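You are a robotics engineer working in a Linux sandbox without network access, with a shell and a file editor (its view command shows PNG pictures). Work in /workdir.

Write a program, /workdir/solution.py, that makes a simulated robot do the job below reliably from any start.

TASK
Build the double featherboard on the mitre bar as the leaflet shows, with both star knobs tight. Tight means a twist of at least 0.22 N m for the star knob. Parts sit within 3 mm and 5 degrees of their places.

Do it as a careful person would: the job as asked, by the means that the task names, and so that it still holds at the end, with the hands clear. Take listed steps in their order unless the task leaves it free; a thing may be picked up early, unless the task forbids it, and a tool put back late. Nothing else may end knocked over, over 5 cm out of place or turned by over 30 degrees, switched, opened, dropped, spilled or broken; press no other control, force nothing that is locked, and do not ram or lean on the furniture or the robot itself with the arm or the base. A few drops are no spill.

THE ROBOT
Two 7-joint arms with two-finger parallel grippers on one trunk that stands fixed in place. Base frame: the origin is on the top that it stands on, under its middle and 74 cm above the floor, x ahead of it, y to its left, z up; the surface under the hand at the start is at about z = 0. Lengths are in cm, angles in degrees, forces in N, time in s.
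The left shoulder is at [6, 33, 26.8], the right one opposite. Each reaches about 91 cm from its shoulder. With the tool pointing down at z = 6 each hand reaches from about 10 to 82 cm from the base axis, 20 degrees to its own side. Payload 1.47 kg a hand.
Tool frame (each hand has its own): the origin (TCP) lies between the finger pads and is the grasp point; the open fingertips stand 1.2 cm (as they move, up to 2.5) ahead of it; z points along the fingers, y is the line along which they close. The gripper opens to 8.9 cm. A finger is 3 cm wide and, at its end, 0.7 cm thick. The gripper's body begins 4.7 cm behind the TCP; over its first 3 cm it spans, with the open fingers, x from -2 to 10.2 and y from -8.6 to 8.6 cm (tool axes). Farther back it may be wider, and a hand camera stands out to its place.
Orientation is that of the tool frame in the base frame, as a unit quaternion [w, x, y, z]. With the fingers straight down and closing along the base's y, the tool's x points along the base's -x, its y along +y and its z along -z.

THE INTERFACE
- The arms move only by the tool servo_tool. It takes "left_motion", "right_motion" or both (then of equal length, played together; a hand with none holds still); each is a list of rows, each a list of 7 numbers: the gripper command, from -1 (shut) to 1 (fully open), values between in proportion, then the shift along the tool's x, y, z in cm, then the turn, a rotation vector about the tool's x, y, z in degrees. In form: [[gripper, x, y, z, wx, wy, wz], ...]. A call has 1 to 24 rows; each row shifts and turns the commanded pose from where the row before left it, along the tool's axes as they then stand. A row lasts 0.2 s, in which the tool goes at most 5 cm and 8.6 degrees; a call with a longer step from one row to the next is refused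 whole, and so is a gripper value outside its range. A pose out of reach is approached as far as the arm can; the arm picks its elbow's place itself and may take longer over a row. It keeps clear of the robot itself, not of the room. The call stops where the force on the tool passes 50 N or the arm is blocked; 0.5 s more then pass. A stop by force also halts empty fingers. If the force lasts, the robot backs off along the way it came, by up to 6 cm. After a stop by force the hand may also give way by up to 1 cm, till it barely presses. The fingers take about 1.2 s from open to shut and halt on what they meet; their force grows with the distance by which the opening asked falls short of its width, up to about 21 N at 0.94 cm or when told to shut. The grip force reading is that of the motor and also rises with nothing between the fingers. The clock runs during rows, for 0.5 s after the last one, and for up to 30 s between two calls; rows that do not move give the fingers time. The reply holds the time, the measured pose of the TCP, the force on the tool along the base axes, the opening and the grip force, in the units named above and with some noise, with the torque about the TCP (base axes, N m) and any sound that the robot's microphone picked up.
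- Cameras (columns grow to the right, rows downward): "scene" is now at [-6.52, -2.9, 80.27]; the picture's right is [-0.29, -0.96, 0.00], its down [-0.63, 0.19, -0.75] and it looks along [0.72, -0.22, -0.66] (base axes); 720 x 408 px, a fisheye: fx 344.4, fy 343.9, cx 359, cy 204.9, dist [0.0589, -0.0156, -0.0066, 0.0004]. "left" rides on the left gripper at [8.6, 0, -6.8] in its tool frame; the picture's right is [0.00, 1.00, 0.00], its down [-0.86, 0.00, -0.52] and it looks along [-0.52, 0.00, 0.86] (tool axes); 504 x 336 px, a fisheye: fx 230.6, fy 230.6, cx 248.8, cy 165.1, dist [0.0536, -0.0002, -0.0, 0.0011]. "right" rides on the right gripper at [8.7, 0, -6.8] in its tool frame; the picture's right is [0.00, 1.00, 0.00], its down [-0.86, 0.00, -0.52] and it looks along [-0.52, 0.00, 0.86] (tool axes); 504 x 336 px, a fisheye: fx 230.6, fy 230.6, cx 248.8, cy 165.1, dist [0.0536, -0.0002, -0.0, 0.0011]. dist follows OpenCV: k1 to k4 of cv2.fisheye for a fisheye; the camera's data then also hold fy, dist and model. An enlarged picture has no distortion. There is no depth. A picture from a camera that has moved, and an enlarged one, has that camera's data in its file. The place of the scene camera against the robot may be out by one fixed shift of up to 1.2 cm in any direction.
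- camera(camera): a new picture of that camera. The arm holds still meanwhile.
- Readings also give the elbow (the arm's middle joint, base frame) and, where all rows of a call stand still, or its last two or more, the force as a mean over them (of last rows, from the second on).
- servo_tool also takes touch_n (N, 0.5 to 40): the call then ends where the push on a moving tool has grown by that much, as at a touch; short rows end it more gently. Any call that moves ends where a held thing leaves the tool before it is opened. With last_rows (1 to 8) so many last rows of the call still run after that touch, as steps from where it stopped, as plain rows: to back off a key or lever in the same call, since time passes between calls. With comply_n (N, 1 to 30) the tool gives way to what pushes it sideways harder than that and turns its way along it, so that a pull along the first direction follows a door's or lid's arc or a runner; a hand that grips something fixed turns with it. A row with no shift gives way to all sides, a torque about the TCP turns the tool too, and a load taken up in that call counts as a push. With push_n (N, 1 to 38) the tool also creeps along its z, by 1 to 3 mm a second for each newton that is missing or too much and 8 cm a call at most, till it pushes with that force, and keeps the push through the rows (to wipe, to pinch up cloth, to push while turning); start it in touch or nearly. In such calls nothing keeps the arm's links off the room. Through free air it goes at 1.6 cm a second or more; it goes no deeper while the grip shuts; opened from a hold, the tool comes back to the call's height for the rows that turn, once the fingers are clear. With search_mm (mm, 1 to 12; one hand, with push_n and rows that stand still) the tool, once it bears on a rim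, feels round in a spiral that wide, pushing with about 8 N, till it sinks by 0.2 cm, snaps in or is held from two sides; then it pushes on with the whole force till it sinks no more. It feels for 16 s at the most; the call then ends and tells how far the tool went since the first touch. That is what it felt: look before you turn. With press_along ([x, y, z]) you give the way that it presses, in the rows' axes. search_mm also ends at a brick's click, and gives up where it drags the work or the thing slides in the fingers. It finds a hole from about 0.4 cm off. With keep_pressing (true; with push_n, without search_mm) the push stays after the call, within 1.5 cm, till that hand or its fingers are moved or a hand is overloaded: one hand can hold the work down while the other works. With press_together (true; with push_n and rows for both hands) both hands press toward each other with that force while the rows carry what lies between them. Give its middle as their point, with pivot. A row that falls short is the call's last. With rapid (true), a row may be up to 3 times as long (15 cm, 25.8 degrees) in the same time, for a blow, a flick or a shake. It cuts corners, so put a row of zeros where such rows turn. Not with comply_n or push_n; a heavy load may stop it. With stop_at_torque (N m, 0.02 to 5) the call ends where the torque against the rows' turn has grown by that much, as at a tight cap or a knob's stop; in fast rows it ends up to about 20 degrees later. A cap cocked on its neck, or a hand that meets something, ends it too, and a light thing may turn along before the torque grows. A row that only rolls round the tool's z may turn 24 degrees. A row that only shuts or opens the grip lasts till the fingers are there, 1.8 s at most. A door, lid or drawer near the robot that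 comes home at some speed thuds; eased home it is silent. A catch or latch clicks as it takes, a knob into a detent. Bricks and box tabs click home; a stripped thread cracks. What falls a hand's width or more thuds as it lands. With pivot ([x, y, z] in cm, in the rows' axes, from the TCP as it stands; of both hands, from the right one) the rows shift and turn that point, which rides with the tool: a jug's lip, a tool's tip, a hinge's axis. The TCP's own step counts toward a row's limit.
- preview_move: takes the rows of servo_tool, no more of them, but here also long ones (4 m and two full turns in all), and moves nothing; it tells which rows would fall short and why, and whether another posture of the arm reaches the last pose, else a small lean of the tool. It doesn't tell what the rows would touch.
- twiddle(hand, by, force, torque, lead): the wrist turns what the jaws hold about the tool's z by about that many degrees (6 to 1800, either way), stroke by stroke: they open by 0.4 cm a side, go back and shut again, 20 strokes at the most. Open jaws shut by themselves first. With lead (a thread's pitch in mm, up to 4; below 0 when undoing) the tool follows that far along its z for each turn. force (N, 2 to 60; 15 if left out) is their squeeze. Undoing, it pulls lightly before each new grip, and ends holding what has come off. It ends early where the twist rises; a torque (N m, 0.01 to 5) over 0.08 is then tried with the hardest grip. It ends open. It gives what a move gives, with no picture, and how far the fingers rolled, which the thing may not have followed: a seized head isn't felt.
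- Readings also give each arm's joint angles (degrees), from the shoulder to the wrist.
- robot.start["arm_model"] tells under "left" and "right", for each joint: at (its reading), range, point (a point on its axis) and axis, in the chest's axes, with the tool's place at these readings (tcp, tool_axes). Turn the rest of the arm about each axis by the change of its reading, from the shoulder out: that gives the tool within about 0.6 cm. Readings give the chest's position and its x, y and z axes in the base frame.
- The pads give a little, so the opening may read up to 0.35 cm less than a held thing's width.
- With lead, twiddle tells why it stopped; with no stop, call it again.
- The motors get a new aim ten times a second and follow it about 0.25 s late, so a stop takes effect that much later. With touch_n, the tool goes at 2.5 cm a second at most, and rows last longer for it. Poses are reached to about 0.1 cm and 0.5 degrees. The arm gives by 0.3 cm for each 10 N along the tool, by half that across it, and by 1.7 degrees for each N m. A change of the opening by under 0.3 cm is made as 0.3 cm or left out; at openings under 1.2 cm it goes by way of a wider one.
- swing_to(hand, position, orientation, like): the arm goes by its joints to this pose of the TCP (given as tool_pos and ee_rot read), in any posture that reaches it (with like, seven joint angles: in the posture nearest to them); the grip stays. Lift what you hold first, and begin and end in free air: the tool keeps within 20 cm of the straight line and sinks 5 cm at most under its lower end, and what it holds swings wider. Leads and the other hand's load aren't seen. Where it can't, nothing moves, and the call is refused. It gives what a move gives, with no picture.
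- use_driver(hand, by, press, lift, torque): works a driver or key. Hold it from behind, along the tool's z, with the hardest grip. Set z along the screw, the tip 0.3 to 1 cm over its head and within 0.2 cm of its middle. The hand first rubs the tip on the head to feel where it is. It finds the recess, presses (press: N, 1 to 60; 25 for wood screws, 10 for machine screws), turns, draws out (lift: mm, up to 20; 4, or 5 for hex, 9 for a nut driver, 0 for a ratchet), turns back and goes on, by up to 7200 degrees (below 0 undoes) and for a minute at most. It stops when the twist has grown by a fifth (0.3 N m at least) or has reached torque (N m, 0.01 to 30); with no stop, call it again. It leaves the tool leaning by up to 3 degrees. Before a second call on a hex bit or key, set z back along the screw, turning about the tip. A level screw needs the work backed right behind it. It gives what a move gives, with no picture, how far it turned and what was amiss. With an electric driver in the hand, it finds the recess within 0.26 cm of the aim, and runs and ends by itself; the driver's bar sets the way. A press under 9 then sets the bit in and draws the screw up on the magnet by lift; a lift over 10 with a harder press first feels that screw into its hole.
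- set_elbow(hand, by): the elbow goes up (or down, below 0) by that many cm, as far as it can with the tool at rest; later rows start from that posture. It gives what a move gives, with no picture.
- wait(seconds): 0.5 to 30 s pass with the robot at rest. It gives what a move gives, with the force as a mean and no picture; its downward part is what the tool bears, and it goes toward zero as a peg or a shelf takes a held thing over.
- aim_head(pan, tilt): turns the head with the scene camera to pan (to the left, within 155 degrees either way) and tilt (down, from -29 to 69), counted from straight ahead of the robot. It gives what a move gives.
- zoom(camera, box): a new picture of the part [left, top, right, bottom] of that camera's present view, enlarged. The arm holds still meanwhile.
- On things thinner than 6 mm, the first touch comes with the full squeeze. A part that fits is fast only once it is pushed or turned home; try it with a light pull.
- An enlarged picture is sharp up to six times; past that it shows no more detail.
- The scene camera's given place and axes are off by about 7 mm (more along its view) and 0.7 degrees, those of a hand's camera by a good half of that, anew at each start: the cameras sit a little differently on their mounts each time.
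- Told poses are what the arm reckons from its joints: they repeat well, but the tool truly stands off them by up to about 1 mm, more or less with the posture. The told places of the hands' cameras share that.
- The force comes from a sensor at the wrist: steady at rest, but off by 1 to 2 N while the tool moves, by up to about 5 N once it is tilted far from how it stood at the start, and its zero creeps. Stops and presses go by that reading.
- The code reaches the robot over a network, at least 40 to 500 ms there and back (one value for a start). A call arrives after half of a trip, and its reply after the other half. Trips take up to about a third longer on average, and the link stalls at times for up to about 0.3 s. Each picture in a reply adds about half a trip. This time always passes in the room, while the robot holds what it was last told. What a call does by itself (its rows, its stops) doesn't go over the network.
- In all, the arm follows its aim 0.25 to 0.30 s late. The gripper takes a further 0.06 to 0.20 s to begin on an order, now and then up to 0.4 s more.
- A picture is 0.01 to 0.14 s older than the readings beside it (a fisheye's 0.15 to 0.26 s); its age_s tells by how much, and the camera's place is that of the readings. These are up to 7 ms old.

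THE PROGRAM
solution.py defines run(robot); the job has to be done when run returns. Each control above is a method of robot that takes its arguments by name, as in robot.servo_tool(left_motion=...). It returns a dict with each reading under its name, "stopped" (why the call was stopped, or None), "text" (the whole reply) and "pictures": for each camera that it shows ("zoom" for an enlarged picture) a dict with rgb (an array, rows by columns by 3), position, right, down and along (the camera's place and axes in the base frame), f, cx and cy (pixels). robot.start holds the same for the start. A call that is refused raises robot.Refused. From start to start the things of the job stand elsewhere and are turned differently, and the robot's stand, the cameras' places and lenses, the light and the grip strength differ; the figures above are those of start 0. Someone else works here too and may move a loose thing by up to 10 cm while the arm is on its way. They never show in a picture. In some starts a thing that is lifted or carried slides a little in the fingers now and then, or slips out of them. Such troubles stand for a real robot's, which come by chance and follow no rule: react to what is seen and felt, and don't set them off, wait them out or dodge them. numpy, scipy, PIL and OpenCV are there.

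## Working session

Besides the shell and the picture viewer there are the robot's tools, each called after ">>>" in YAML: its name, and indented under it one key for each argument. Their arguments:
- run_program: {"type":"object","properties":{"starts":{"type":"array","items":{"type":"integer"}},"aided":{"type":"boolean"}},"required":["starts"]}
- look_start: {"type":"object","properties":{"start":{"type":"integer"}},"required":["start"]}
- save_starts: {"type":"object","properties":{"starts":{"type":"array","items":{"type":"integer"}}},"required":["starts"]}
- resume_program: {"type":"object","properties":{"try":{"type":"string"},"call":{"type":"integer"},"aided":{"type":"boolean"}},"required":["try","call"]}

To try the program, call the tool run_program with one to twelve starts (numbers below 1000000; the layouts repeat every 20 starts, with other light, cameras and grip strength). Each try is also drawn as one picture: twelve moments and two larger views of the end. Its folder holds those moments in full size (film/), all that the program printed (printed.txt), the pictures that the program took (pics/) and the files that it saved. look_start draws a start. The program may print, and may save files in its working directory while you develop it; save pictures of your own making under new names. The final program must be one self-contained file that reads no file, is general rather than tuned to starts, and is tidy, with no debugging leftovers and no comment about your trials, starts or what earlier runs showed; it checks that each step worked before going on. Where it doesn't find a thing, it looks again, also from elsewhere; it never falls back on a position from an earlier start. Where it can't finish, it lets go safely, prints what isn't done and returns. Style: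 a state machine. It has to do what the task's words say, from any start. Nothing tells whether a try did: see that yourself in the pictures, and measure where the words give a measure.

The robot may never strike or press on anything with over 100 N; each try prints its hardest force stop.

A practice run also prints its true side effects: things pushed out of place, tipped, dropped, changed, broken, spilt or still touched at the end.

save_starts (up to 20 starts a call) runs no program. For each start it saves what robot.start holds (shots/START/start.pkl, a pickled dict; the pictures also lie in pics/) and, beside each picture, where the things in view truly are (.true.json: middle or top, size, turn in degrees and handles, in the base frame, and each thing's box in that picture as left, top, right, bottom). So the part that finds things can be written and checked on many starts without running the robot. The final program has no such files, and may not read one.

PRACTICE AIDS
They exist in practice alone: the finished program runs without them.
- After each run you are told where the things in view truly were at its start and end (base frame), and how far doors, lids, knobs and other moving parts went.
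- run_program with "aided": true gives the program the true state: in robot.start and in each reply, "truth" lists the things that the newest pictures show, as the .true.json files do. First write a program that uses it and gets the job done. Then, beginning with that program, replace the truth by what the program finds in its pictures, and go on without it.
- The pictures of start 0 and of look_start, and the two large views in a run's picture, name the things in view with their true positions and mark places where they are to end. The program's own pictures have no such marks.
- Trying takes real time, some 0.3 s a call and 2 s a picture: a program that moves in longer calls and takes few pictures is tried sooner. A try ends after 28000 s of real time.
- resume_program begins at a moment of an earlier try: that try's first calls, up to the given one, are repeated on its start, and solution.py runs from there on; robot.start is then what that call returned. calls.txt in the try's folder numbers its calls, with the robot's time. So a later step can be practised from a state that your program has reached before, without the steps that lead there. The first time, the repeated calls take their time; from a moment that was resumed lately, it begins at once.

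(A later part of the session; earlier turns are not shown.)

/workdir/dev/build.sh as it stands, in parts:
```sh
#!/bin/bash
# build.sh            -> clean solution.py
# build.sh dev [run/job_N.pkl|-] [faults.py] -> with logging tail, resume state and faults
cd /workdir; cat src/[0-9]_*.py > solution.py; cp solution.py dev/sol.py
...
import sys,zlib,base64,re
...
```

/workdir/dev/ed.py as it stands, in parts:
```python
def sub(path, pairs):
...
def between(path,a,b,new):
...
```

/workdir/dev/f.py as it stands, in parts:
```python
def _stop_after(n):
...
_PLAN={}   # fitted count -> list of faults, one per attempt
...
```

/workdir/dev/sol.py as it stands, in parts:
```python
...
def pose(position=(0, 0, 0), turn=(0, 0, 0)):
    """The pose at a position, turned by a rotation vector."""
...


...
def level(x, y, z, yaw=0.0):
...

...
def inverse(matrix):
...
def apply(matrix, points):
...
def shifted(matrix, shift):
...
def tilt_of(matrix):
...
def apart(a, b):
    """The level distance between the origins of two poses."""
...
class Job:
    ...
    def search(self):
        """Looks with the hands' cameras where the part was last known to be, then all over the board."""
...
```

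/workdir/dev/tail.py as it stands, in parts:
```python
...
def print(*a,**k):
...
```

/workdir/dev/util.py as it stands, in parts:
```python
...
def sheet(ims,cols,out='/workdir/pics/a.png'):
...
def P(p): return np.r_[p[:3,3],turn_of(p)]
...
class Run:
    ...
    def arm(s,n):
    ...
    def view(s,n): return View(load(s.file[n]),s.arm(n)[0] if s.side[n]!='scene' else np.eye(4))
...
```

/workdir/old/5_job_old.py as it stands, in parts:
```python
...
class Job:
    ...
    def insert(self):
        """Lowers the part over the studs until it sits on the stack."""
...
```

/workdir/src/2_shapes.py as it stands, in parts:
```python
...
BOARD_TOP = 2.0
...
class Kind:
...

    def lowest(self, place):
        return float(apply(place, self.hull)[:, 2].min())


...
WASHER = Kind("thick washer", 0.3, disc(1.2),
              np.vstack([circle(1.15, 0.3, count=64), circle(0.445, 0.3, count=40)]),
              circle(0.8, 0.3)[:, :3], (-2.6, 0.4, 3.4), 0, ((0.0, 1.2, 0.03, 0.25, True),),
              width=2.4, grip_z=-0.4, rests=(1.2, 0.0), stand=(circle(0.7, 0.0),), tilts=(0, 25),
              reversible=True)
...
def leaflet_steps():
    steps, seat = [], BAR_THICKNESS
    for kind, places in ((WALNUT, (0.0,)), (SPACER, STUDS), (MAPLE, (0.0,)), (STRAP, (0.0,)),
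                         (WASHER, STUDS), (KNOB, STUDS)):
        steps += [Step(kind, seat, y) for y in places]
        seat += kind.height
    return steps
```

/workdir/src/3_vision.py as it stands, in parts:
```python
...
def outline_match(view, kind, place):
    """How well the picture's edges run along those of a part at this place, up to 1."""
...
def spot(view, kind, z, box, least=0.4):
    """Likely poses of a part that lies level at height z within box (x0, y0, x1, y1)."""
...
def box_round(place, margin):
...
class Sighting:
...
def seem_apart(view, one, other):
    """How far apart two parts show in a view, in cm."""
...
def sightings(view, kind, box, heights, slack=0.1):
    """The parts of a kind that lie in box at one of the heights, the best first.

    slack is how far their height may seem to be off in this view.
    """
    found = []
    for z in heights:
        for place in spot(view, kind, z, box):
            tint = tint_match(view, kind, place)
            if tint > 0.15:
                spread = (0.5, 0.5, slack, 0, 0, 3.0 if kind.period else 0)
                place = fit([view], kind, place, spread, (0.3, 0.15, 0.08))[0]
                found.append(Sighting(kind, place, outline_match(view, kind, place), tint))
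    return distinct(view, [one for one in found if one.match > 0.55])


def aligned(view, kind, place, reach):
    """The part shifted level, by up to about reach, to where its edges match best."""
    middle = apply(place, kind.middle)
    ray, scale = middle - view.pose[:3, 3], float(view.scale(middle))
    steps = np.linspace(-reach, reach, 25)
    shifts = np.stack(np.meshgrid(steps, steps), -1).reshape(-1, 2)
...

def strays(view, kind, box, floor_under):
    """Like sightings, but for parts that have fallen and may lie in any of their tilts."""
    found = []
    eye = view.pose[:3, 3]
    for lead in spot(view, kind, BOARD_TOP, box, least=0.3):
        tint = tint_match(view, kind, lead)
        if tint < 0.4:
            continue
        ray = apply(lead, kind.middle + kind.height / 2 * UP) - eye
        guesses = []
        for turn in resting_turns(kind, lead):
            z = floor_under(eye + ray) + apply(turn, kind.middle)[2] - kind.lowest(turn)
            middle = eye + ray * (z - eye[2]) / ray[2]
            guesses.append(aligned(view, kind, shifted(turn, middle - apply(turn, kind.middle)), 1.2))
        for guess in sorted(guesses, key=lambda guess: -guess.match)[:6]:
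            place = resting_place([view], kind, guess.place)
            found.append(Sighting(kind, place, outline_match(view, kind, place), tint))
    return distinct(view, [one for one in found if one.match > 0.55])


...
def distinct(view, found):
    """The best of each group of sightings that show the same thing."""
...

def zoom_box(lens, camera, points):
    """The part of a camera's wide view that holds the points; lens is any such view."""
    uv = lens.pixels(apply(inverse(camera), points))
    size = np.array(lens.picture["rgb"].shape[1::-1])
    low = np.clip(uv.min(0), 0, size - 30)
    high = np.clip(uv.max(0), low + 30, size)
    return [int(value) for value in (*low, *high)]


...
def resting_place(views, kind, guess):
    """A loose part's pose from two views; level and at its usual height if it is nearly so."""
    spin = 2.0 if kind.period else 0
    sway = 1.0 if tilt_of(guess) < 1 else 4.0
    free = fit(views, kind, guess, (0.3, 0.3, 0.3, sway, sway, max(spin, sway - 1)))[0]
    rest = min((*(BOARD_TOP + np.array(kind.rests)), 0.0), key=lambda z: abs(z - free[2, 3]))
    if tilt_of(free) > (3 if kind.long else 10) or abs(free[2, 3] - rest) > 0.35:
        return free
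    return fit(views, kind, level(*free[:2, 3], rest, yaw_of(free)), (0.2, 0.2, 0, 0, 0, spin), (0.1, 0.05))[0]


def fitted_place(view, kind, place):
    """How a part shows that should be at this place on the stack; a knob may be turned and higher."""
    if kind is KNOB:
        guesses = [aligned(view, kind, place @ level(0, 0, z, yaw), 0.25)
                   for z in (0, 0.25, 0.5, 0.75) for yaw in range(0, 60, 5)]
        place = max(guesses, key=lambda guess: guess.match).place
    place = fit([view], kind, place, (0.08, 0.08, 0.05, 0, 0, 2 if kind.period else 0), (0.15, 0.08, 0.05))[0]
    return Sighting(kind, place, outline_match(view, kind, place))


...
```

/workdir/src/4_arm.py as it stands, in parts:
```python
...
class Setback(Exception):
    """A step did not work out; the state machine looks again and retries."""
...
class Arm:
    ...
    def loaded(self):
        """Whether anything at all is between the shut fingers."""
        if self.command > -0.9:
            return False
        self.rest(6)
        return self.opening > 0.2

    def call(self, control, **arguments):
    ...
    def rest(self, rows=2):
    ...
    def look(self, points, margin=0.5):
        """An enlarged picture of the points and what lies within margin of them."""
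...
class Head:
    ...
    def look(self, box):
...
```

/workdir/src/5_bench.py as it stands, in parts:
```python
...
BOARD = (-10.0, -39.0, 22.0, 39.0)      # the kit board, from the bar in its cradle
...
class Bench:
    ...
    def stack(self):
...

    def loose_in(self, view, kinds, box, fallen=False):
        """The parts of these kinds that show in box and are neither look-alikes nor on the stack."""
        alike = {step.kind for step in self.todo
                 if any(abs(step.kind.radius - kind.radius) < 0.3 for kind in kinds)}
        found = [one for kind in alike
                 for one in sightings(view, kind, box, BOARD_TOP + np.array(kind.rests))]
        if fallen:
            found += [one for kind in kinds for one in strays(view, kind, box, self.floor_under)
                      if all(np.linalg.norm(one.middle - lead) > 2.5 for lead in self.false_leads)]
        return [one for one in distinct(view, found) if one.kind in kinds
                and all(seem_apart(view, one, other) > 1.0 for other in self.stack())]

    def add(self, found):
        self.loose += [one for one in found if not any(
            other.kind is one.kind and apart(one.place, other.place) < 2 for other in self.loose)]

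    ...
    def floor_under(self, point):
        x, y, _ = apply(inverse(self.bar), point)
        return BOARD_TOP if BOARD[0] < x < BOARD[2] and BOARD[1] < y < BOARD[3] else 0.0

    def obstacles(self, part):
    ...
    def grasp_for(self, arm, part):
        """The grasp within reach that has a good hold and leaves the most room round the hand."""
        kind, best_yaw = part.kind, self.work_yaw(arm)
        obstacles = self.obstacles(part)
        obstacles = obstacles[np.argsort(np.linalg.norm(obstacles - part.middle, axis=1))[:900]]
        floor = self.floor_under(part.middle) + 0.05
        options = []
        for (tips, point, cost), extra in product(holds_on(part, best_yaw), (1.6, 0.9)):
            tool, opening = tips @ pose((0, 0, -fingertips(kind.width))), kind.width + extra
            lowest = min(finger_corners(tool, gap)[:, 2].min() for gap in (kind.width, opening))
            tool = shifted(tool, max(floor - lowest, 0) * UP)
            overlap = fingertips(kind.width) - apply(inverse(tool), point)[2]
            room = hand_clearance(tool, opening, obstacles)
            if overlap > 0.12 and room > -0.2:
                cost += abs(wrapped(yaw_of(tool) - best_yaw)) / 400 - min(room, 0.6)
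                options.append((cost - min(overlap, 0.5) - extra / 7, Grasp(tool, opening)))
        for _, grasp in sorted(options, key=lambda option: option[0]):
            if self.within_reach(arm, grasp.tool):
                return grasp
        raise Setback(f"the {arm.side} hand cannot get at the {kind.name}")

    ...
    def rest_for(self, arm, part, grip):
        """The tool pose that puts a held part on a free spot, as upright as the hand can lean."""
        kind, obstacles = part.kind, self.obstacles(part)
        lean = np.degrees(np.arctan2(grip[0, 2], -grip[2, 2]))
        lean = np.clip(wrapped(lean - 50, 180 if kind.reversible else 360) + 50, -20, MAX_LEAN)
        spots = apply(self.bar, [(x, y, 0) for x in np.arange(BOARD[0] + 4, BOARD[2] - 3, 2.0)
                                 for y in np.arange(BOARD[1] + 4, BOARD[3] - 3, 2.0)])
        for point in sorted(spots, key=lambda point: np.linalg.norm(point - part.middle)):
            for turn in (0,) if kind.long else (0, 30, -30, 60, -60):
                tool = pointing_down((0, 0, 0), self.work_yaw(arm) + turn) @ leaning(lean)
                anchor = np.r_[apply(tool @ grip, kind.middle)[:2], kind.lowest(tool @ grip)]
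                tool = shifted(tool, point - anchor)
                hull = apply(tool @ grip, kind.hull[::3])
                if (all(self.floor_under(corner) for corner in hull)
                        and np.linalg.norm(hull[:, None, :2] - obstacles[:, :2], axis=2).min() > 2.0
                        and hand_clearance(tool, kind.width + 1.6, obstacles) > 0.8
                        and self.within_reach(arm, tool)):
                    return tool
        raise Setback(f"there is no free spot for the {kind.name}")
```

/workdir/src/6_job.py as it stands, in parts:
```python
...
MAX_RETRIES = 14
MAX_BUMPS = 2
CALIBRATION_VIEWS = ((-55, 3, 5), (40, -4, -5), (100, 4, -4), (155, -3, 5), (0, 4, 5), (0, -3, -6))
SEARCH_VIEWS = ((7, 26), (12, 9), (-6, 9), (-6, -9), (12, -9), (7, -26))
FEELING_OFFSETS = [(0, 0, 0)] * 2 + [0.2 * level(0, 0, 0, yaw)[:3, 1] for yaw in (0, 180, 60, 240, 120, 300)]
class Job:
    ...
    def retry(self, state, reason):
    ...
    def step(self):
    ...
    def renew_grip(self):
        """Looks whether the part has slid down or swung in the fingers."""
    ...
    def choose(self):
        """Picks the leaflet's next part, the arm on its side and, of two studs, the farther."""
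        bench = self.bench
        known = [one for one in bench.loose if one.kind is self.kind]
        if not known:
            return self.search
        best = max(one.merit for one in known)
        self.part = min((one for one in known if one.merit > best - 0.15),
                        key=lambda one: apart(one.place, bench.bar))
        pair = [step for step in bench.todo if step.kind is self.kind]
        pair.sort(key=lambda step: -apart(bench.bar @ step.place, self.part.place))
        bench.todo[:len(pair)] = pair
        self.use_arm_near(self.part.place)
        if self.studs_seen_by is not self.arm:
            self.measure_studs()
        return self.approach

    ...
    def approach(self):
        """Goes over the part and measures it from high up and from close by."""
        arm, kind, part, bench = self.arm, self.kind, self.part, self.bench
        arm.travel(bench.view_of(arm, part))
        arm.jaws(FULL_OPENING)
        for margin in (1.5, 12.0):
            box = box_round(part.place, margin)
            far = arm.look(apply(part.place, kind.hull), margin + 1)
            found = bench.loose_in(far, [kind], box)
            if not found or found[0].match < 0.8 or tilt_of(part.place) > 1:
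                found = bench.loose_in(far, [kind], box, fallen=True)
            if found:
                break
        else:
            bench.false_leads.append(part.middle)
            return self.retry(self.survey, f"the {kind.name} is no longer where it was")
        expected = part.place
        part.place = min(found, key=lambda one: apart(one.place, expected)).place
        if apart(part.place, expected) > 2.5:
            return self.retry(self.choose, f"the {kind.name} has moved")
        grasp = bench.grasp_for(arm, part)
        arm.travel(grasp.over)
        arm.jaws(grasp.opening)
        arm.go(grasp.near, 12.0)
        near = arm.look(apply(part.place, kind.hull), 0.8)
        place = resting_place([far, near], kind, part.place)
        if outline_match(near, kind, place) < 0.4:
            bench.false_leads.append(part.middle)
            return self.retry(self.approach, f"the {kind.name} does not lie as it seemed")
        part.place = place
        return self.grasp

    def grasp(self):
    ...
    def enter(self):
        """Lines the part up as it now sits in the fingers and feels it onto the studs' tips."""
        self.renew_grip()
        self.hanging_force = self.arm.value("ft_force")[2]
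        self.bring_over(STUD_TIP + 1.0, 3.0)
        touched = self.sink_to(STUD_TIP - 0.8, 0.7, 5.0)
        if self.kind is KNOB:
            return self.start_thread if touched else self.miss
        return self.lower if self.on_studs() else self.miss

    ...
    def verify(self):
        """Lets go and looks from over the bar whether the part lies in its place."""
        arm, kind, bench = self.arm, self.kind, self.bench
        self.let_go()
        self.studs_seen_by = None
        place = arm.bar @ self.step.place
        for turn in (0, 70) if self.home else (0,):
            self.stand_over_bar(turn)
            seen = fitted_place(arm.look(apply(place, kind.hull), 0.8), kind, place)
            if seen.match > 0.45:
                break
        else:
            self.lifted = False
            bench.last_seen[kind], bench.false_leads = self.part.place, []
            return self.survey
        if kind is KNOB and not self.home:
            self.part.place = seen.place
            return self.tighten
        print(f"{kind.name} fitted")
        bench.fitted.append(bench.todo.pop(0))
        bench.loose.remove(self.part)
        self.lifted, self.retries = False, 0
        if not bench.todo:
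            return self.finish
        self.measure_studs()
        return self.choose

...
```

```bash
cd /workdir; cat > dev/stat.py <<'E'
import sys,glob,re,numpy as np
for d in sorted(glob.glob('/workdir/runs/%s*'%sys.argv[1])):
    L=open(d+'/log.txt').read().split('\n'); T=open(d+'/trace.txt').read().split('\n')
    ver=[(float(re.search(r'> (-?[\d.]+) absent',l).group(1)),l.split()[0]) for l in L if 'verify <' in l]
    held=[(float(re.findall(r'> (-?[\d.]+) ',l)[-1]),l.split()[0]) for l in L if ' held <' in l]
    near=[(float(re.search(r'\[(\S+) (\S+)\]',l).group(2)),l.split()[0]) for l in L if ' resting <' in l and re.search(r'\[(\S+) (\S+)\]',l)]
    miss=[];kind=''
    for l in L:
        if '> choose' in l: kind=l.split('choose ')[1][:6]
        if '> miss' in l: miss.append(kind+l.split()[0])
    sl=[]
    for l in L:
        if ' held <' in l and 'ref' not in l:
            a,b=[np.array(list(map(float,re.split(r'[ |]',x)))) for x in re.findall(r'<([^>]*)>',l)]
            if np.abs(a-b)[:3].max()>0.08 or np.abs(a-b)[3:].max()>2: sl.append(l.split()[0]+str(np.round(b-a,2).tolist()))
    F=[(np.linalg.norm(eval(m.group(1))),l.split()[0]) for l in T for m in [re.search(r' F (\[[^\]]*\])',l)] if m]
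    print(d.split('/')[-1],'verify',sorted(ver)[:2],'held',min(held),'near',sorted(near)[:3],'F %.1f #%s'%max(F),'tight',[l.split()[-1][:4] for l in L if ' tight ' in l],'miss',miss,'slides',sl)
E
python3 dev/stat.py 022; grep -B1 -A1 "seemed\|moved\|slipped" runs/022_start102/log.txt | cut -c1-160 | grep -v "^--"; grep -B3 -A6 "seemed" runs/022_start105/log.txt | cut -c1-160
```

```text
022_start101 verify [(0.62, '#112'), (0.65, '#143')] held (0.71, '#265') near [(0.71, '#59'), (0.77, '#290'), (0.84, '#121')] F 6.9 #347 tight ['1749', '1748'] miss [] slides ['#265[-0.01, 0.0, -0.1, 0.2, -0.4, 0.0]']
022_start102 verify [(0.58, '#313'), (0.65, '#146')] held (0.79, '#396') near [(-0.04, '#328'), (0.16, '#85'), (0.87, '#124')] F 4.2 #399 tight ['1764', '1748'] miss [] slides []
022_start104 verify [(0.66, '#113'), (0.66, '#144')] held (0.79, '#236') near [(0.84, '#255'), (0.88, '#291'), (0.88, '#336')] F 4.4 #357 tight ['1750', '1748'] miss [] slides ['#266[-0.01, -0.01, -0.14, -0.2, 0.4, 0.0]']
022_start105 verify [(0.67, '#287'), (0.68, '#112')] held (0.7, '#277') near [(0.35, '#224'), (0.85, '#90'), (0.88, '#264')] F 5.6 #316 tight ['1750', '1764'] miss [] slides []
022_start106 verify [(0.64, '#146'), (0.66, '#290')] held (0.75, '#310') near [(0.08, '#162'), (0.82, '#92'), (0.85, '#348')] F 5.8 #369 tight ['1753', '1748'] miss [] slides ['#183[-0.01, -0.01, 0.48, 0.2, 0.6, 0.0]', '#213[-0.01, -0.01, 0.08, -0.8, -0.6, 0.2]']
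022_start108 verify [(0.66, '#114'), (0.66, '#279')] held (0.79, '#239') near [(0.87, '#337'), (0.89, '#295'), (0.89, '#92')] F 8.4 #351 tight ['1764', '1758'] miss [] slides []
#64 > carry 
#68 the walnut comb slipped in the fingers or out of them
#68 > recover 
  #85 resting <37.76 15.42 4.45|17.2 -16.0 0.1> [0.57 0.16]
#85 the walnut comb does not lie as it seemed
#85 > approach 
  #328 resting <29.43 -22.91 2.00|0.0 0.0 -0.0> [0.95 -0.04]
#328 the star knob does not lie as it seemed
#328 > approach 
  #333 loose {'fallen': True} [star k<29.44 -30.41 2.00|0.0 0.0 -0.2> m0.80 t1.32 star k<38.68 -26.49 1.94|0.0 0.0 7.3> m0.79 t1.16]
#333 the star knob has moved
#333 > choose star knob
  #378 loose  [star k<38.73 -26.45 1.96|0.0 0.0 6.6> m0.83 t0.97]
#378 the star knob has moved
#378 > choose star knob
#215 > approach 
  #219 loose  [thick <24.95 22.53 2.07|0.0 0.0 0.0> m0.95 t1.25]
  #224 resting <24.96 22.43 2.36|1.1 -0.0 0.0> [0.96 0.35]
#224 the thick washer does not lie as it seemed
#224 > approach 
  #228 loose  [thick <24.98 22.12 3.08|0.0 0.0 0.0> m0.95 t1.19]
  #233 resting <24.97 22.05 3.20|0.0 0.0 -0.0> [0.90 0.90]
#233 > grasp 
  #237 held <-0.00 -0.03 2.00|-0.1 -0.1 -90.2> <-0.04 0.05 2.08|-0.2 0.3 -90.2> 0.88 thick  ref
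#237 > carry 
```

```bash
cd /workdir && sed -n '/^#64 > carry/,/^#100/p' runs/022_start102/log.txt | cut -c1-200 | grep -v "resting <.*\[[-0-9.]*\]$" | head -30; sed -n '/^#319/,/^#392/p' runs/022_start102/log.txt | cut -c1-200 | grep -v "resting <.*\[[-0-9.]*\]$" | grep "loose\|moved\|choose"; cd dev; python3 - <<'E'
from util import *
R=Run('022_start102'); print(sorted(R.file)[14:26])
ims=[]
for n in (80,85):
    if n in R.file: ims.append(R.view(n).picture['rgb'])
R2=Run('022_start105')
ims+= [R2.view(n).picture['rgb'] for n in (219,224)]
sheet([cv2.resize(i,None,fx=.8,fy=.8) for i in ims],4)
E
```

```text
#64 > carry 
#68 the walnut comb slipped in the fingers or out of them
#68 > recover 
#69 > set_down 
  #69 rest_for <40.49 16.11 4.32|0.2 0.2 -90.0>
#77 > choose walnut comb
#77 > approach 
  #80 loose  []
  #80 loose {'fallen': True} [walnut<37.76 15.41 4.47|17.2 -15.9 0.1> m0.56 t0.78]
  #80 grasp_for <38.30 14.70 6.87|-1.1 -26.0 -88.7> 7.20
  #85 resting <37.76 15.42 4.45|17.2 -16.0 0.1> [0.57 0.16]
#85 the walnut comb does not lie as it seemed
#85 > approach 
  #85 grasp_for <38.30 14.70 6.87|-1.1 -26.0 -88.7> 7.20
  #89 loose  [walnut<37.00 15.27 1.98|0.0 0.0 5.7> m0.95 t0.83]
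  #89 loose {'fallen': True} [walnut<37.00 15.27 1.98|0.0 0.0 5.7> m0.95 t0.83]
  #94 resting <37.03 15.27 2.00|0.0 0.0 5.8> [0.92 0.96]
#94 > grasp 
  #98 held <-0.03 1.22 2.25|-0.1 -0.1 -90.1> <-0.09 1.25 2.27|-0.0 -0.1 -90.1> 0.95 walnut ref
#98 > carry 
#101 > enter 
  #103 held <-0.03 1.25 2.25|-0.0 -0.1 -90.1> <-0.03 1.25 2.26|0.1 -0.0 -90.1> 0.95 walnut 
  #105 sunk 9.43 seat 2.93 False [0.20 0.30 -1.00]
#105 > lower 
  #106 sunk 3.29 seat 2.93 False [0.10 0.50 -0.80]
  #107 sunk 2.97 seat 2.93 True [0.00 0.30 0.30]
#107 > verify 
  #114 verify <-0.03 -0.02 -0.02|0.0 0.0 0.3> 0.84 absent: [0.17]
#114 walnut comb fitted
  #115 studs <28.36 -3.03 2.00|0.0 0.0 0.2>
[46, 47, 51, 55, 60, 64, 80, 85, 89, 94, 98, 103]
```

View /workdir/pics/a.png

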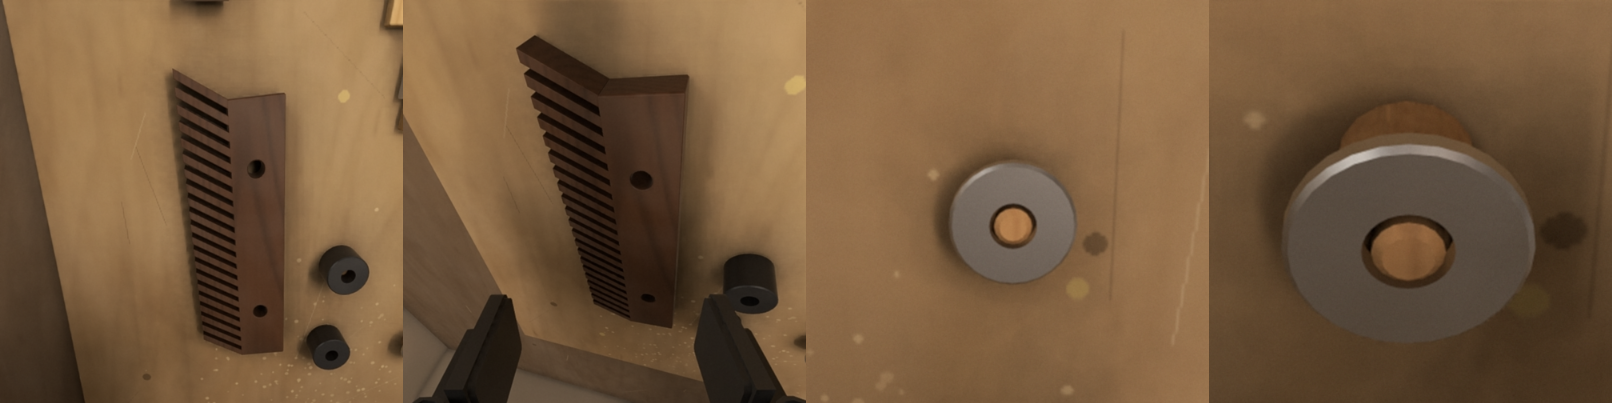

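```bash
cd /workdir && awk '$1>=62 && $1<=78' runs/022_start102/trace.txt | cut -c1-230; grep -n "^#6[4-9]\|^  #6[4-9]" runs/022_start102/log.txt | cut -c1-150; ls runs/022_start102/film | head -20
```

```text
62 servo_tool left 137.3 [41.55, 22.05, 4.26] F [-0.1, 0.1, -0.4] T [-0.02, -0.02, -0.01] w 7.2 e 33.01 j4 149.1 j7 -63.0 g 0.1  
63 servo_tool left 139.6 [41.58, 22.04, 4.31] F [-0.2, 0.2, 0.1] T [-0.16, -0.04, -0.01] w 5.6 e 33.01 j4 149.1 j7 -63.1 g 27.1  
64 zoom {'camera': 'left', 'box': [138, 0, 355, 315]}
65 servo_tool left 142.1 [41.61, 22.02, 5.82] F [0.1, 0.4, -0.9] T [-0.05, 0.0, 0.0] w 5.6 e 31.7 j4 148.9 j7 -68.0 g 27.5  
66 servo_tool left 143.7 [41.61, 22.0, 8.63] F [0.1, 0.0, -0.6] T [-0.02, -0.01, -0.01] w 5.6 e 29.29 j4 147.6 j7 -75.1 g 27.6  
67 servo_tool left 145.9 [38.38, 15.41, 8.61] F [0.1, 0.1, -0.4] T [-0.04, 0.0, 0.0] w 5.6 e 28.1 j4 148.4 j7 -67.1 g 27.6  
68 servo_tool left 147.7 [38.4, 15.42, 14.13] F [0.2, -0.1, -0.1] T [0.0, 0.02, 0.0] w 5.19 e 26.09 j4 144.6 j7 -74.0 g 1.3  
69 servo_tool left 148.6 [38.41, 15.39, 14.05] F [0.4, 0.2, 0.2] T [-0.04, 0.05, 0.0] w 0.28 e 26.2 j4 144.7 j7 -73.9 g 1.6 stopped in row 1 (left hand): the held thing left the tool; the commanded pose is now the measured one 
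70 servo_tool left 150.5 [38.41, 15.4, 16.06] F [-0.2, 0.3, -0.3] T [-0.07, -0.04, -0.01] w 0.0 e 25.92 j4 143.0 j7 -74.7 g 18.0  
71 servo_tool left 151.9 [38.42, 15.39, 20.01] F [0.0, 0.3, -0.2] T [-0.05, -0.02, 0.0] w 0.0 e 25.8 j4 139.0 j7 -75.3 g 18.1  
72 swing_to left 153.2 [40.51, 16.08, 19.97] F [0.4, 0.7, 0.3] T [-0.11, 0.06, -0.01] w 0.0 e 26.9 j4 136.5 j7 -77.9 g 18.5  
73 servo_tool left 155.3 [40.5, 16.02, 6.86] F [0.1, 0.1, 0.0] T [-0.03, 0.0, 0.0] w 0.0 e 31.0 j4 146.2 j7 -62.3 g 17.8  
74 servo_tool left 157.6 [40.48, 16.08, 5.96] F [0.1, 0.6, -0.6] T [-0.1, 0.01, -0.01] w 0.0 e 31.59 j4 146.5 j7 -59.7 g 18.4 stopped in row 7 (left hand): the force on the tool changed by as much as was asked; the commanded pose 
75 servo_tool left 159.0 [40.55, 16.07, 6.03] F [1.9, 0.4, 1.8] T [-0.03, 0.1, -0.02] w 1.16 e 31.53 j4 146.4 j7 -59.8 g 0.0  
76 servo_tool left 160.2 [40.52, 16.07, 6.02] F [1.9, 0.5, 2.1] T [-0.06, 0.12, -0.02] w 1.16 e 31.49 j4 146.4 j7 -59.8 g 0.1  
77 servo_tool left 163.0 [40.49, 16.11, 15.96] F [0.1, 0.0, -0.3] T [-0.01, -0.01, -0.01] w 1.2 e 27.3 j4 140.5 j7 -76.4 g 0.1  
78 servo_tool left 164.6 [40.4, 16.08, 19.93] F [-0.1, 0.4, -0.3] T [-0.07, -0.02, -0.01] w 1.2 e 26.89 j4 136.7 j7 -77.8 g 0.0  
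14:  #64 held <-0.02 1.19 2.31|0.1 -0.1 -89.9> <-0.08 1.25 2.34|0.3 -0.1 -90.0> 0.95 walnut ref
15:#64 > carry 
16:#68 the walnut comb slipped in the fingers or out of them
17:#68 > recover 
18:#69 > set_down 
19:  #69 rest_for <40.49 16.11 4.32|0.2 0.2 -90.0>
00_0s.png
01_38s.png
02_61s.png
03_95s.png
04_150s.png
05_214s.png
06_268s.png
07_370s.png
08_508s.png
09_728s.png
10_843s.png
11_1027s.png
```

```bash
cd /workdir/dev && cat > e.py <<'E'
from ed import *
sub('4_arm.py',[('''        self.rest(6)
        return self.opening > 0.2
''','''        self.rest(3)    # ends at once if the part has just left the fingers
        self.rest(5)
        return self.opening > 0.2
''')])
sub('2_shapes.py',[('''        seat += kind.height
    return steps
''','''        seat += kind.height
    return steps


# What a part may come to lie on: the table, the kit board and the long parts of the stack.
FLOORS = (0.0, BOARD_TOP, *(BOARD_TOP + s.seat + s.kind.height for s in leaflet_steps() if s.kind.long))
''')])
sub('3_vision.py',[('''def strays(view, kind, box, floor_under):
    """Like sightings, but for parts that have fallen and may lie in any of their tilts."""
''','''def strays(view, kind, box, height, floor_under):
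    """Like sightings, but for parts that have fallen to about that height and may lie tilted."""
'''),
('''spot(view, kind, BOARD_TOP, box, least=0.3)''','''spot(view, kind, height, box, least=0.3)'''),
('''            z = floor_under(eye + ray) + apply(turn, kind.middle)[2] - kind.lowest(turn)
''','''            z = min(floor_under(eye + ray), height) + apply(turn, kind.middle)[2] - kind.lowest(turn)
'''),
('''    rest = min((*(BOARD_TOP + np.array(kind.rests)), 0.0), key=lambda z: abs(z - free[2, 3]))
''','''    rest = min((BOARD_TOP + kind.rests[0], *FLOORS), key=lambda z: abs(z - free[2, 3]))
'''),
('''def fitted_place(view, kind, place):''','''def close_place(far, near, kind, guess):
    """How a part shows in the near view that was sighted in the far one, which tells its height poorly."""
    ray = guess[:3, 3] - far.pose[:3, 3]
    heights = [guess[2, 3]] + [BOARD_TOP + z for z in kind.rests if 0.4 < abs(BOARD_TOP + z - guess[2, 3]) < 2]
    places = [resting_place([far, near], kind, shifted(guess, ray * (z - guess[2, 3]) / ray[2]))
              for z in (heights if tilt_of(guess) < 1 else heights[:1])]
    return max((Sighting(kind, place, outline_match(near, kind, place)) for place in places),
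               key=lambda one: one.match)


def fitted_place(view, kind, place):''')])
between('5_bench.py','    def loose_in(','    def add(self','''    def floors_in(self, box):
        """The heights to which a part may have fallen, each with its share of box."""
        yield BOARD_TOP, box
        for hull in (apply(one.place, one.kind.hull) for one in self.stack() if one.kind.long):
            low, high = np.maximum(box[:2], hull.min(0)[:2]), np.minimum(box[2:], hull.max(0)[:2])
            if all(low < high):
                yield hull[:, 2].max(), (*low, *high)

    def loose_in(self, view, kinds, box, fallen=False):
        """The parts of these kinds that show in box and are neither look-alikes nor fitted."""
        alike = {step.kind for step in self.todo if any(step.kind.resembles(kind) for kind in kinds)}
        found = [one for kind in alike
                 for one in sightings(view, kind, box, BOARD_TOP + np.array(kind.rests))]
        for kind, (height, share) in product(kinds, self.floors_in(box) if fallen else ()):
            found += [one for one in strays(view, kind, share, height, self.floor_under)
                      if all(np.linalg.norm(one.middle - lead) > 2.5 for lead in self.false_leads)]
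        return [one for one in distinct(view, found) if one.kind in kinds and not any(
            one.kind.resembles(other.kind) and seem_apart(view, one, other) < 1.0 for other in self.stack())]

''')
sub('2_shapes.py',[('''    def lowest(self, place):
''','''    def resembles(self, other):
        return abs(self.radius - other.radius) < 0.3

    def lowest(self, place):
''')])
sub('5_bench.py',[('''        x, y, _ = apply(inverse(self.bar), point)
        return BOARD_TOP if BOARD[0] < x < BOARD[2] and BOARD[1] < y < BOARD[3] else 0.0
''','''        """The height of what lies highest there: the stack, the kit board or the table."""
        x, y, _ = apply(inverse(self.bar), point)
        tops = [BOARD_TOP + step.seat + step.kind.height for step in self.fitted if step.kind.long
                and cv2.pointPolygonTest(np.float32(step.kind.outline), (x, y), False) > 0]
        return max(tops, default=BOARD_TOP if BOARD[0] < x < BOARD[2] and BOARD[1] < y < BOARD[3] else 0.0)
'''),
('''        floor = self.floor_under(part.middle) + 0.05
''','''        floor = min(self.floor_under(part.middle), kind.lowest(part.place) + 0.3) + 0.05
'''),
('''all(self.floor_under(corner) for corner in hull)''','''all(self.floor_under(corner) == BOARD_TOP for corner in hull)''')])
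between('6_job.py','        for margin in (1.5, 12.0):','        if apart(part.place, expected) > 2.5:','''        found = []
        for margin in (1.5, 12.0):
            box = box_round(part.place, margin)
            far = arm.look(apply(part.place, kind.hull), margin + 1)
            seen = bench.loose_in(far, [kind], box)
            if not seen or seen[0].match < 0.8 or tilt_of(part.place) > 1:
                seen = bench.loose_in(far, [kind], box, fallen=True)
            found = seen or found
            if found and found[0].match > 0.7:
                break
        if not found:
            bench.false_leads.append(part.middle)
            return self.retry(self.survey, f"the {kind.name} is no longer where it was")
        expected = part.place
        part.place = likeliest(found, expected).place
''')
sub('6_job.py',[('''        near = arm.look(apply(part.place, kind.hull), 0.8)
        place = resting_place([far, near], kind, part.place)
        if outline_match(near, kind, place) < 0.4:
''','''        seen = close_place(far, arm.look(apply(part.place, kind.hull), 0.8), kind, part.place)
        if seen.match < 0.4:
'''),('''        part.place = place
        return self.grasp
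''','''        part.place = seen.place
        return self.grasp
'''),('''        best = max(one.merit for one in known)
        self.part = min((one for one in known if one.merit > best - 0.15),
                        key=lambda one: apart(one.place, bench.bar))
''','''        self.part = likeliest(known, bench.bar)
'''),('''        self.renew_grip()
        self.hanging_force''','''        self.renew_grip()
        if tilt_of(self.grip) < 180 - MAX_SWING:
            raise Setback(f"the {self.kind.name} has swung in the fingers")
        self.hanging_force'''),('''MAX_BUMPS = 2
''','''MAX_BUMPS = 2
MAX_SWING = 28.0
''')])
sub('3_vision.py',[('''def zoom_box(''','''def likeliest(found, place):
    """Of the sightings that are about as good as the best, the one nearest to place."""
    best = max(one.merit for one in found)
    return min((one for one in found if one.merit > best - 0.15), key=lambda one: apart(one.place, place))


def zoom_box(''')])
E
python3 e.py && ./build.sh dev && python3 - <<'E'
import sys; sys.path.insert(0,'/workdir/dev')
from util import *
R=Run('022_start105'); far,near=R.view(219),R.view(224)
g=level(24.95,22.53,2.07)
s=close_place(far,near,WASHER,g); print(P(s.place),s.match, FLOORS)
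E
```

```text
[24.963 22.076  3.2    0.     0.    -0.   ] 0.8738027718073834 (0.0, 2.0, 4.53, 8.33, 9.13)
```

```bash
cd /workdir; cat > dev/show.sh <<'E'
#!/bin/bash
# compact log of a run
d=$(ls -d /workdir/runs/$1* | head -1)
grep -v "resting <.*\[[-0-9.]*\]$\|studs <\| held <\| sunk \|> carry\|> grasp\|> lower\|> enter\|> approach\|> verify\|> recover\|> choose\|calibrated" $d/log.txt | sed "s/{'fallen': True}/F/; s/-0\.0 /0 /g; s/ 0\.0 / 0 /g; s/|0\.0 /|0 /g" | cut -c1-${2:-170}
E
chmod +x dev/show.sh; cd dev; cat > faults.py <<'E'
_PLAN.update({1:[('fall',(0.5,4.0))],2:[('fall',(1.0,1.5))],4:[('fall',(1.6,0.0))],5:[('fall',(-0.6,4.0))],6:[('fall',(2.2,1.0))]})
_stop_after(7)
E
cat flib.py faults.py > f.py; cd ..; dev/build.sh dev runs/013_start0/job_82.pkl dev/f.py
```

```text
(no output)
```

>>> resume_program:
  try: "runs/013_start0"
  call: 82
  aided: true

```text
start 0: the program ran to its end; ended at 1112 s after 603 calls; force stops 1, the hardest at 50 N; side effects: none; picture: runs/023_start0/film.png
truly, at the start (base frame, cm): walnut comb middle [41.7, 26.3, 2.8], turned -86.0 degrees; maple comb middle [41.7, -22.8, 2.8], turned -93.0 degrees; clamp strap middle [40.5, 2.0, 3.2], turned -90.0 degrees; spacer middle [31.5, 22.0, 3.1], turned -90.0 degrees; thick washer middle [25.0, 22.0, 3.3], turned -90.0 degrees; spacer middle [31.5, 28.0, 3.1], turned -90.0 degrees; thick washer middle [25.0, 28.0, 3.3], turned -90.0 degrees; star knob middle [29.5, -18.0, 3.4], turned -90.0 degrees; star knob middle [29.5, -25.5, 3.4], turned -90.0 degrees; mitre bar middle [28.5, 2.0, 6.1], turned -90.0 degrees; featherboard kit board middle [34.5, 2.0, 1.8], turned -90.0 degrees; featherboard leaflet middle [63.6, 7.9, 13.3], turned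 -88.0 degrees
truly, at the end (base frame, cm): walnut comb middle [29.6, 1.1, 3.7], turned -90.0 degrees; maple comb middle [29.5, 1.0, 7.5], turned -90.0 degrees; clamp strap middle [28.3, 1.9, 8.7], turned -90.0 degrees; spacer middle [28.4, 6.3, 5.6], turned -90.0 degrees; thick washer middle [28.4, 6.3, 9.3], turned -68.0 degrees; spacer middle [28.3, -2.6, 5.6], turned -90.0 degrees; thick washer middle [31.0, -1.7, 8.4], turned -115.0 degrees; star knob middle [29.5, -18.0, 3.4], turned -90.0 degrees; star knob middle [29.5, -25.5, 3.4], turned -90.0 degrees; mitre bar middle [28.4, 1.9, 6.1], turned -90.0 degrees; featherboard kit board middle [34.5, 2.0, 1.8], turned -90.0 degrees; featherboard leaflet middle [63.6, 7.9, 13.3], turned -88.0 degrees
the spacer slipped in the fingers or out of them
the spacer has moved
the spacer slipped in the fingers or out of them
the right arm fell short: stopped in row 4 (right hand): the force on the tool passed its limit at 50 N (the r
the spacer is no longer where it was
the spacer is no longer where it was
the left hand cannot get at the spacer
the spacer has moved
the spacer is no longer where it was
the spacer has moved
the clamp strap slipped in the fingers or out of them
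the clamp strap has moved
the thick washer slipped in the fingers or out of them
the fingers did not get hold of the thick washer
the thick washer slipped in the fingers or out of them
the thick washer is no longer where it was
the thick washer is no longer where it was
the thick washer is no longer where it was
the thick washer is no longer where it was
the thick washer is no longer where it was
the thick washer is no longer where it was
the thick washer has moved
the thick washer has moved
the fingers did not get hold of the thick washer
the fingers did not get hold of the thick washer
the fingers did not get hold of the thick washer
the fingers did not get hold of the thick washer
the fingers did not get hold of the thick washer
the fingers did not get hold of the thick washer
not done: thick washer, star knob, star knob
max left elbow y 32.71
```

```bash
cd /workdir && dev/show.sh 023 150 | awk '/^#25[0-9]|^#2[6-9][0-9]/{c++} {print}' | head -90
```

```text
  #86 loose  [spacer<31.43 21.92 2.02|0 0 0.0> m0.93 t0.84]
  #90 resting <31.42 21.92 2.00|0 0 -0.0> [0.93 0.86]
  #99 FORCED [fall [0.50 4.00]]
#104 the spacer slipped in the fingers or out of them
  #111 verify <0.03 0.04 0.00|0 0 -0.0> -0.01 absent: [0.00]
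#111 > survey 
  #117 loose  [maple <40.35 -22.06 2.00|0 0 -2.9> m0.95 t1.49 clamp <40.79 1.94 2.03|0 0 0.1> m0.93 t1.27 thick <30.49 1.68 3.21|0 0 0.0> m0.92 t1.62 
  #117 loose  [spacer<31.35 28.02 1.97|0 0 0.0> m0.94 t1.05 thick <30.51 1.68 3.20|0 0 0.0> m0.92 t1.66 clamp <40.81 2.06 2.02|0 0 0.0> m0.90 t1.28 th
  #117 loose F [spacer<30.59 -4.77 5.80|81.3 63.2 -78.5> m0.56 t1.21 spacer<29.55 -26.22 3.39|-48.0 82.3 46.6> m0.59 t0.70]
  #117 loose F [spacer<31.35 28.02 1.97|0 0 0.0> m0.94 t1.05]
  #125 loose  [spacer<31.42 27.89 2.01|0 0 0.0> m0.92 t0.86]
  #129 resting <31.41 27.90 2.00|0 0 -0.0> [0.91 0.91]
  #151 verify <-0.07 0.05 -0.02|0 0 0.0> 0.72 absent: [0.00]
#151 spacer fitted
  #158 grasp_for <30.03 -6.97 7.40|-13.2 -17.0 -74.9> 4.20
  #162 loose  []
  #162 loose F []
  #163 loose  []
  #163 loose F [spacer<31.56 2.34 3.15|-124.2 6.8 123.9> m0.62 t0.98 spacer<30.58 0.76 5.84|-69.7 70.3 68.4> m0.58 t1.38 spacer<37.51 1.00 3.22|-60.7 
#163 the spacer has moved
  #163 grasp_for <30.60 3.02 7.40|15.8 -15.6 89.5> 4.20
  #166 loose  []
  #166 loose F []
  #167 loose  []
  #167 loose F [spacer<28.73 1.56 4.53|0 0 0.0> m0.73 t1.19 spacer<28.08 -1.01 5.93|-55.3 71.1 60.6> m0.65 t0.93]
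  #172 resting <28.75 1.59 4.53|0 0 0.0> [0.71 0.78]
  #179 FORCED [fall [1.00 1.50]]
#184 the spacer slipped in the fingers or out of them
  #193 verify <0.03 -0.03 -0.00|0 0 0.0> -0.02 absent: [0.11]
#193 > survey 
  #199 loose  [maple <40.35 -22.06 2.00|0 0 -2.9> m0.95 t1.48 clamp <40.79 1.94 2.03|0 0 0.1> m0.93 t1.27 star k<29.42 -25.61 1.97|0 0 -0.2> m0.83 t1.
  #199 loose  [clamp <40.81 2.06 2.02|0 0 0.0> m0.90 t1.29 thick <25.39 22.37 2.01|0 0 0.0> m0.84 t1.02 thick <30.87 8.37 3.21|0 0 0.0> m0.80 t1.06 th
  #199 loose F [spacer<29.54 -26.21 3.41|-48.0 82.3 46.6> m0.58 t0.74 spacer<46.48 -35.28 3.21|97.4 46.5 -96.2> m0.60 t0.45]
  #199 loose F [spacer<29.72 4.94 5.78|-78.7 63.2 78.1> m0.56 t0.65]
  #203 grasp_for <29.24 7.15 7.40|13.5 -16.8 76.7> 4.20
  #207 loose  []
  #207 loose F [spacer<31.18 4.69 5.77|122.4 9.3 -123.2> m0.63 t0.55]
  #208 loose  []
  #208 loose F [spacer<30.53 5.54 5.72|71.3 70.6 -68.7> m0.56 t0.86 spacer<29.16 7.94 4.53|0 0 0.0> m0.71 t0.41]
  #208 grasp_for <30.53 5.61 7.40|15.8 -15.6 89.6> 4.20
#211 the right arm fell short: stopped in row 4 (right hand): the force on the tool passed its limit at 50 N (the readings are from after the stop); t
#213 > survey 
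  #219 loose  [maple <40.34 -22.06 2.01|0 0 -2.9> m0.95 t1.48 clamp <40.79 1.94 2.03|0 0 0.1> m0.93 t1.27 star k<29.42 -25.61 1.97|0 0 -0.3> m0.84 t1.
  #219 loose  [clamp <40.81 2.06 2.02|0 0 0.0> m0.90 t1.28 thick <25.39 22.37 2.01|0 0 0.0> m0.84 t0.98 thick <30.87 8.37 3.21|0 0 0.0> m0.78 t1.06 th
  #219 loose F [spacer<46.28 -35.65 3.28|-45.9 81.5 45.7> m0.65 t0.57 spacer<28.36 -4.07 3.17|78.2 64.1 -77.1> m0.56 t0.41]
  #219 loose F []
  #219 grasp_for <46.25 -35.71 4.87|-10.3 -18.2 -58.1> 4.20
  #222 loose  []
  #222 loose F []
  #223 loose  []
  #223 loose F []
#223 the spacer is no longer where it was
#223 > survey 
  #228 loose  [maple <40.35 -22.06 2.00|0 0 -2.9> m0.95 t1.50 clamp <40.79 1.94 2.02|0 0 0.1> m0.93 t1.28 star k<29.40 -18.08 1.97|0 0 0.2> m0.84 t1.3
  #228 loose  [clamp <40.81 2.06 2.02|0 0 0.0> m0.90 t1.28 thick <25.40 22.37 2.01|0 0 0.0> m0.84 t0.95 thick <30.87 8.37 3.21|0 0 0.0> m0.75 t1.05 th
  #228 loose F [spacer<29.54 -26.21 3.39|-47.9 82.3 46.6> m0.61 t0.71 spacer<28.36 -4.07 3.17|78.1 64.1 -77.1> m0.60 t0.43]
  #228 loose F []
  #231 loose  []
  #231 loose F []
  #232 loose  []
  #232 loose F []
#232 the spacer is no longer where it was
#232 > survey 
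  #237 loose  [maple <40.35 -22.06 2.00|0 0 -2.9> m0.95 t1.50 clamp <40.79 1.94 2.03|0 0 0.1> m0.93 t1.27 star k<29.41 -25.61 1.97|0 0 -0.2> m0.84 t1.
  #237 loose  [clamp <40.81 2.06 2.02|0 0 0.0> m0.90 t1.28 thick <25.40 22.37 2.01|0 0 0.0> m0.85 t0.99 thick <30.86 8.37 3.21|0 0 0.0> m0.78 t1.05 th
  #237 loose F []
  #237 loose F []
#237 > search 
  #240 loose F [spacer<30.98 7.31 3.26|-50.2 85.0 46.2> m0.66 t0.94]
  #248 loose  []
  #248 loose F [spacer<29.25 7.91 4.53|0 0 -0.0> m0.69 t0.88 spacer<30.73 7.39 3.18|9.7 88.9 -9.9> m0.57 t1.09]
  #249 loose  []
  #249 loose F [spacer<32.33 8.68 3.27|93.6 54.6 -88.0> m0.61 t1.30 spacer<29.84 -5.00 3.25|-48.3 85.6 44.1> m0.57 t0.66]
#249 the left hand cannot get at the spacer
#249 > survey 
  #254 loose  [maple <40.35 -22.06 2.00|0 0 -2.9> m0.95 t1.48 clamp <40.79 1.94 2.03|0 0 0.1> m0.93 t1.27 star k<29.41 -25.61 1.97|0 0 -0.1> m0.83 t1.
  #254 loose  [clamp <40.81 2.06 2.02|0 0 0.0> m0.90 t1.28 thick <25.39 22.37 2.01|0 0 0.0> m0.85 t1.00 thick <30.86 8.37 3.21|0 0 0.0> m0.78 t1.03 th
  #254 loose F [spacer<30.55 -4.77 5.81|82.6 63.1 -78.9> m0.58 t1.00]
  #254 loose F []
  #258 grasp_for <29.95 -6.96 7.40|-13.0 -17.1 -73.9> 4.20
  #262 loose  []
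  #262 loose F [spacer<28.97 -4.60 5.74|127.2 0 -127.3> m0.67 t0.84]
  #263 loose  []
  #263 loose F [spacer<30.61 0.26 5.70|-69.8 70.0 68.7> m0.65 t1.41 spacer<28.06 -9.30 3.37|-59.1 74.0 60.1> m0.57 t0.59 spacer<31.07 7.37 5.66|-124.5
#263 the spacer has moved
  #263 grasp_for <30.61 2.52 7.40|15.7 -15.7 89.2> 4.20
  #266 loose  []
  #266 loose F []
  #267 loose  []
  #267 loose F []
```

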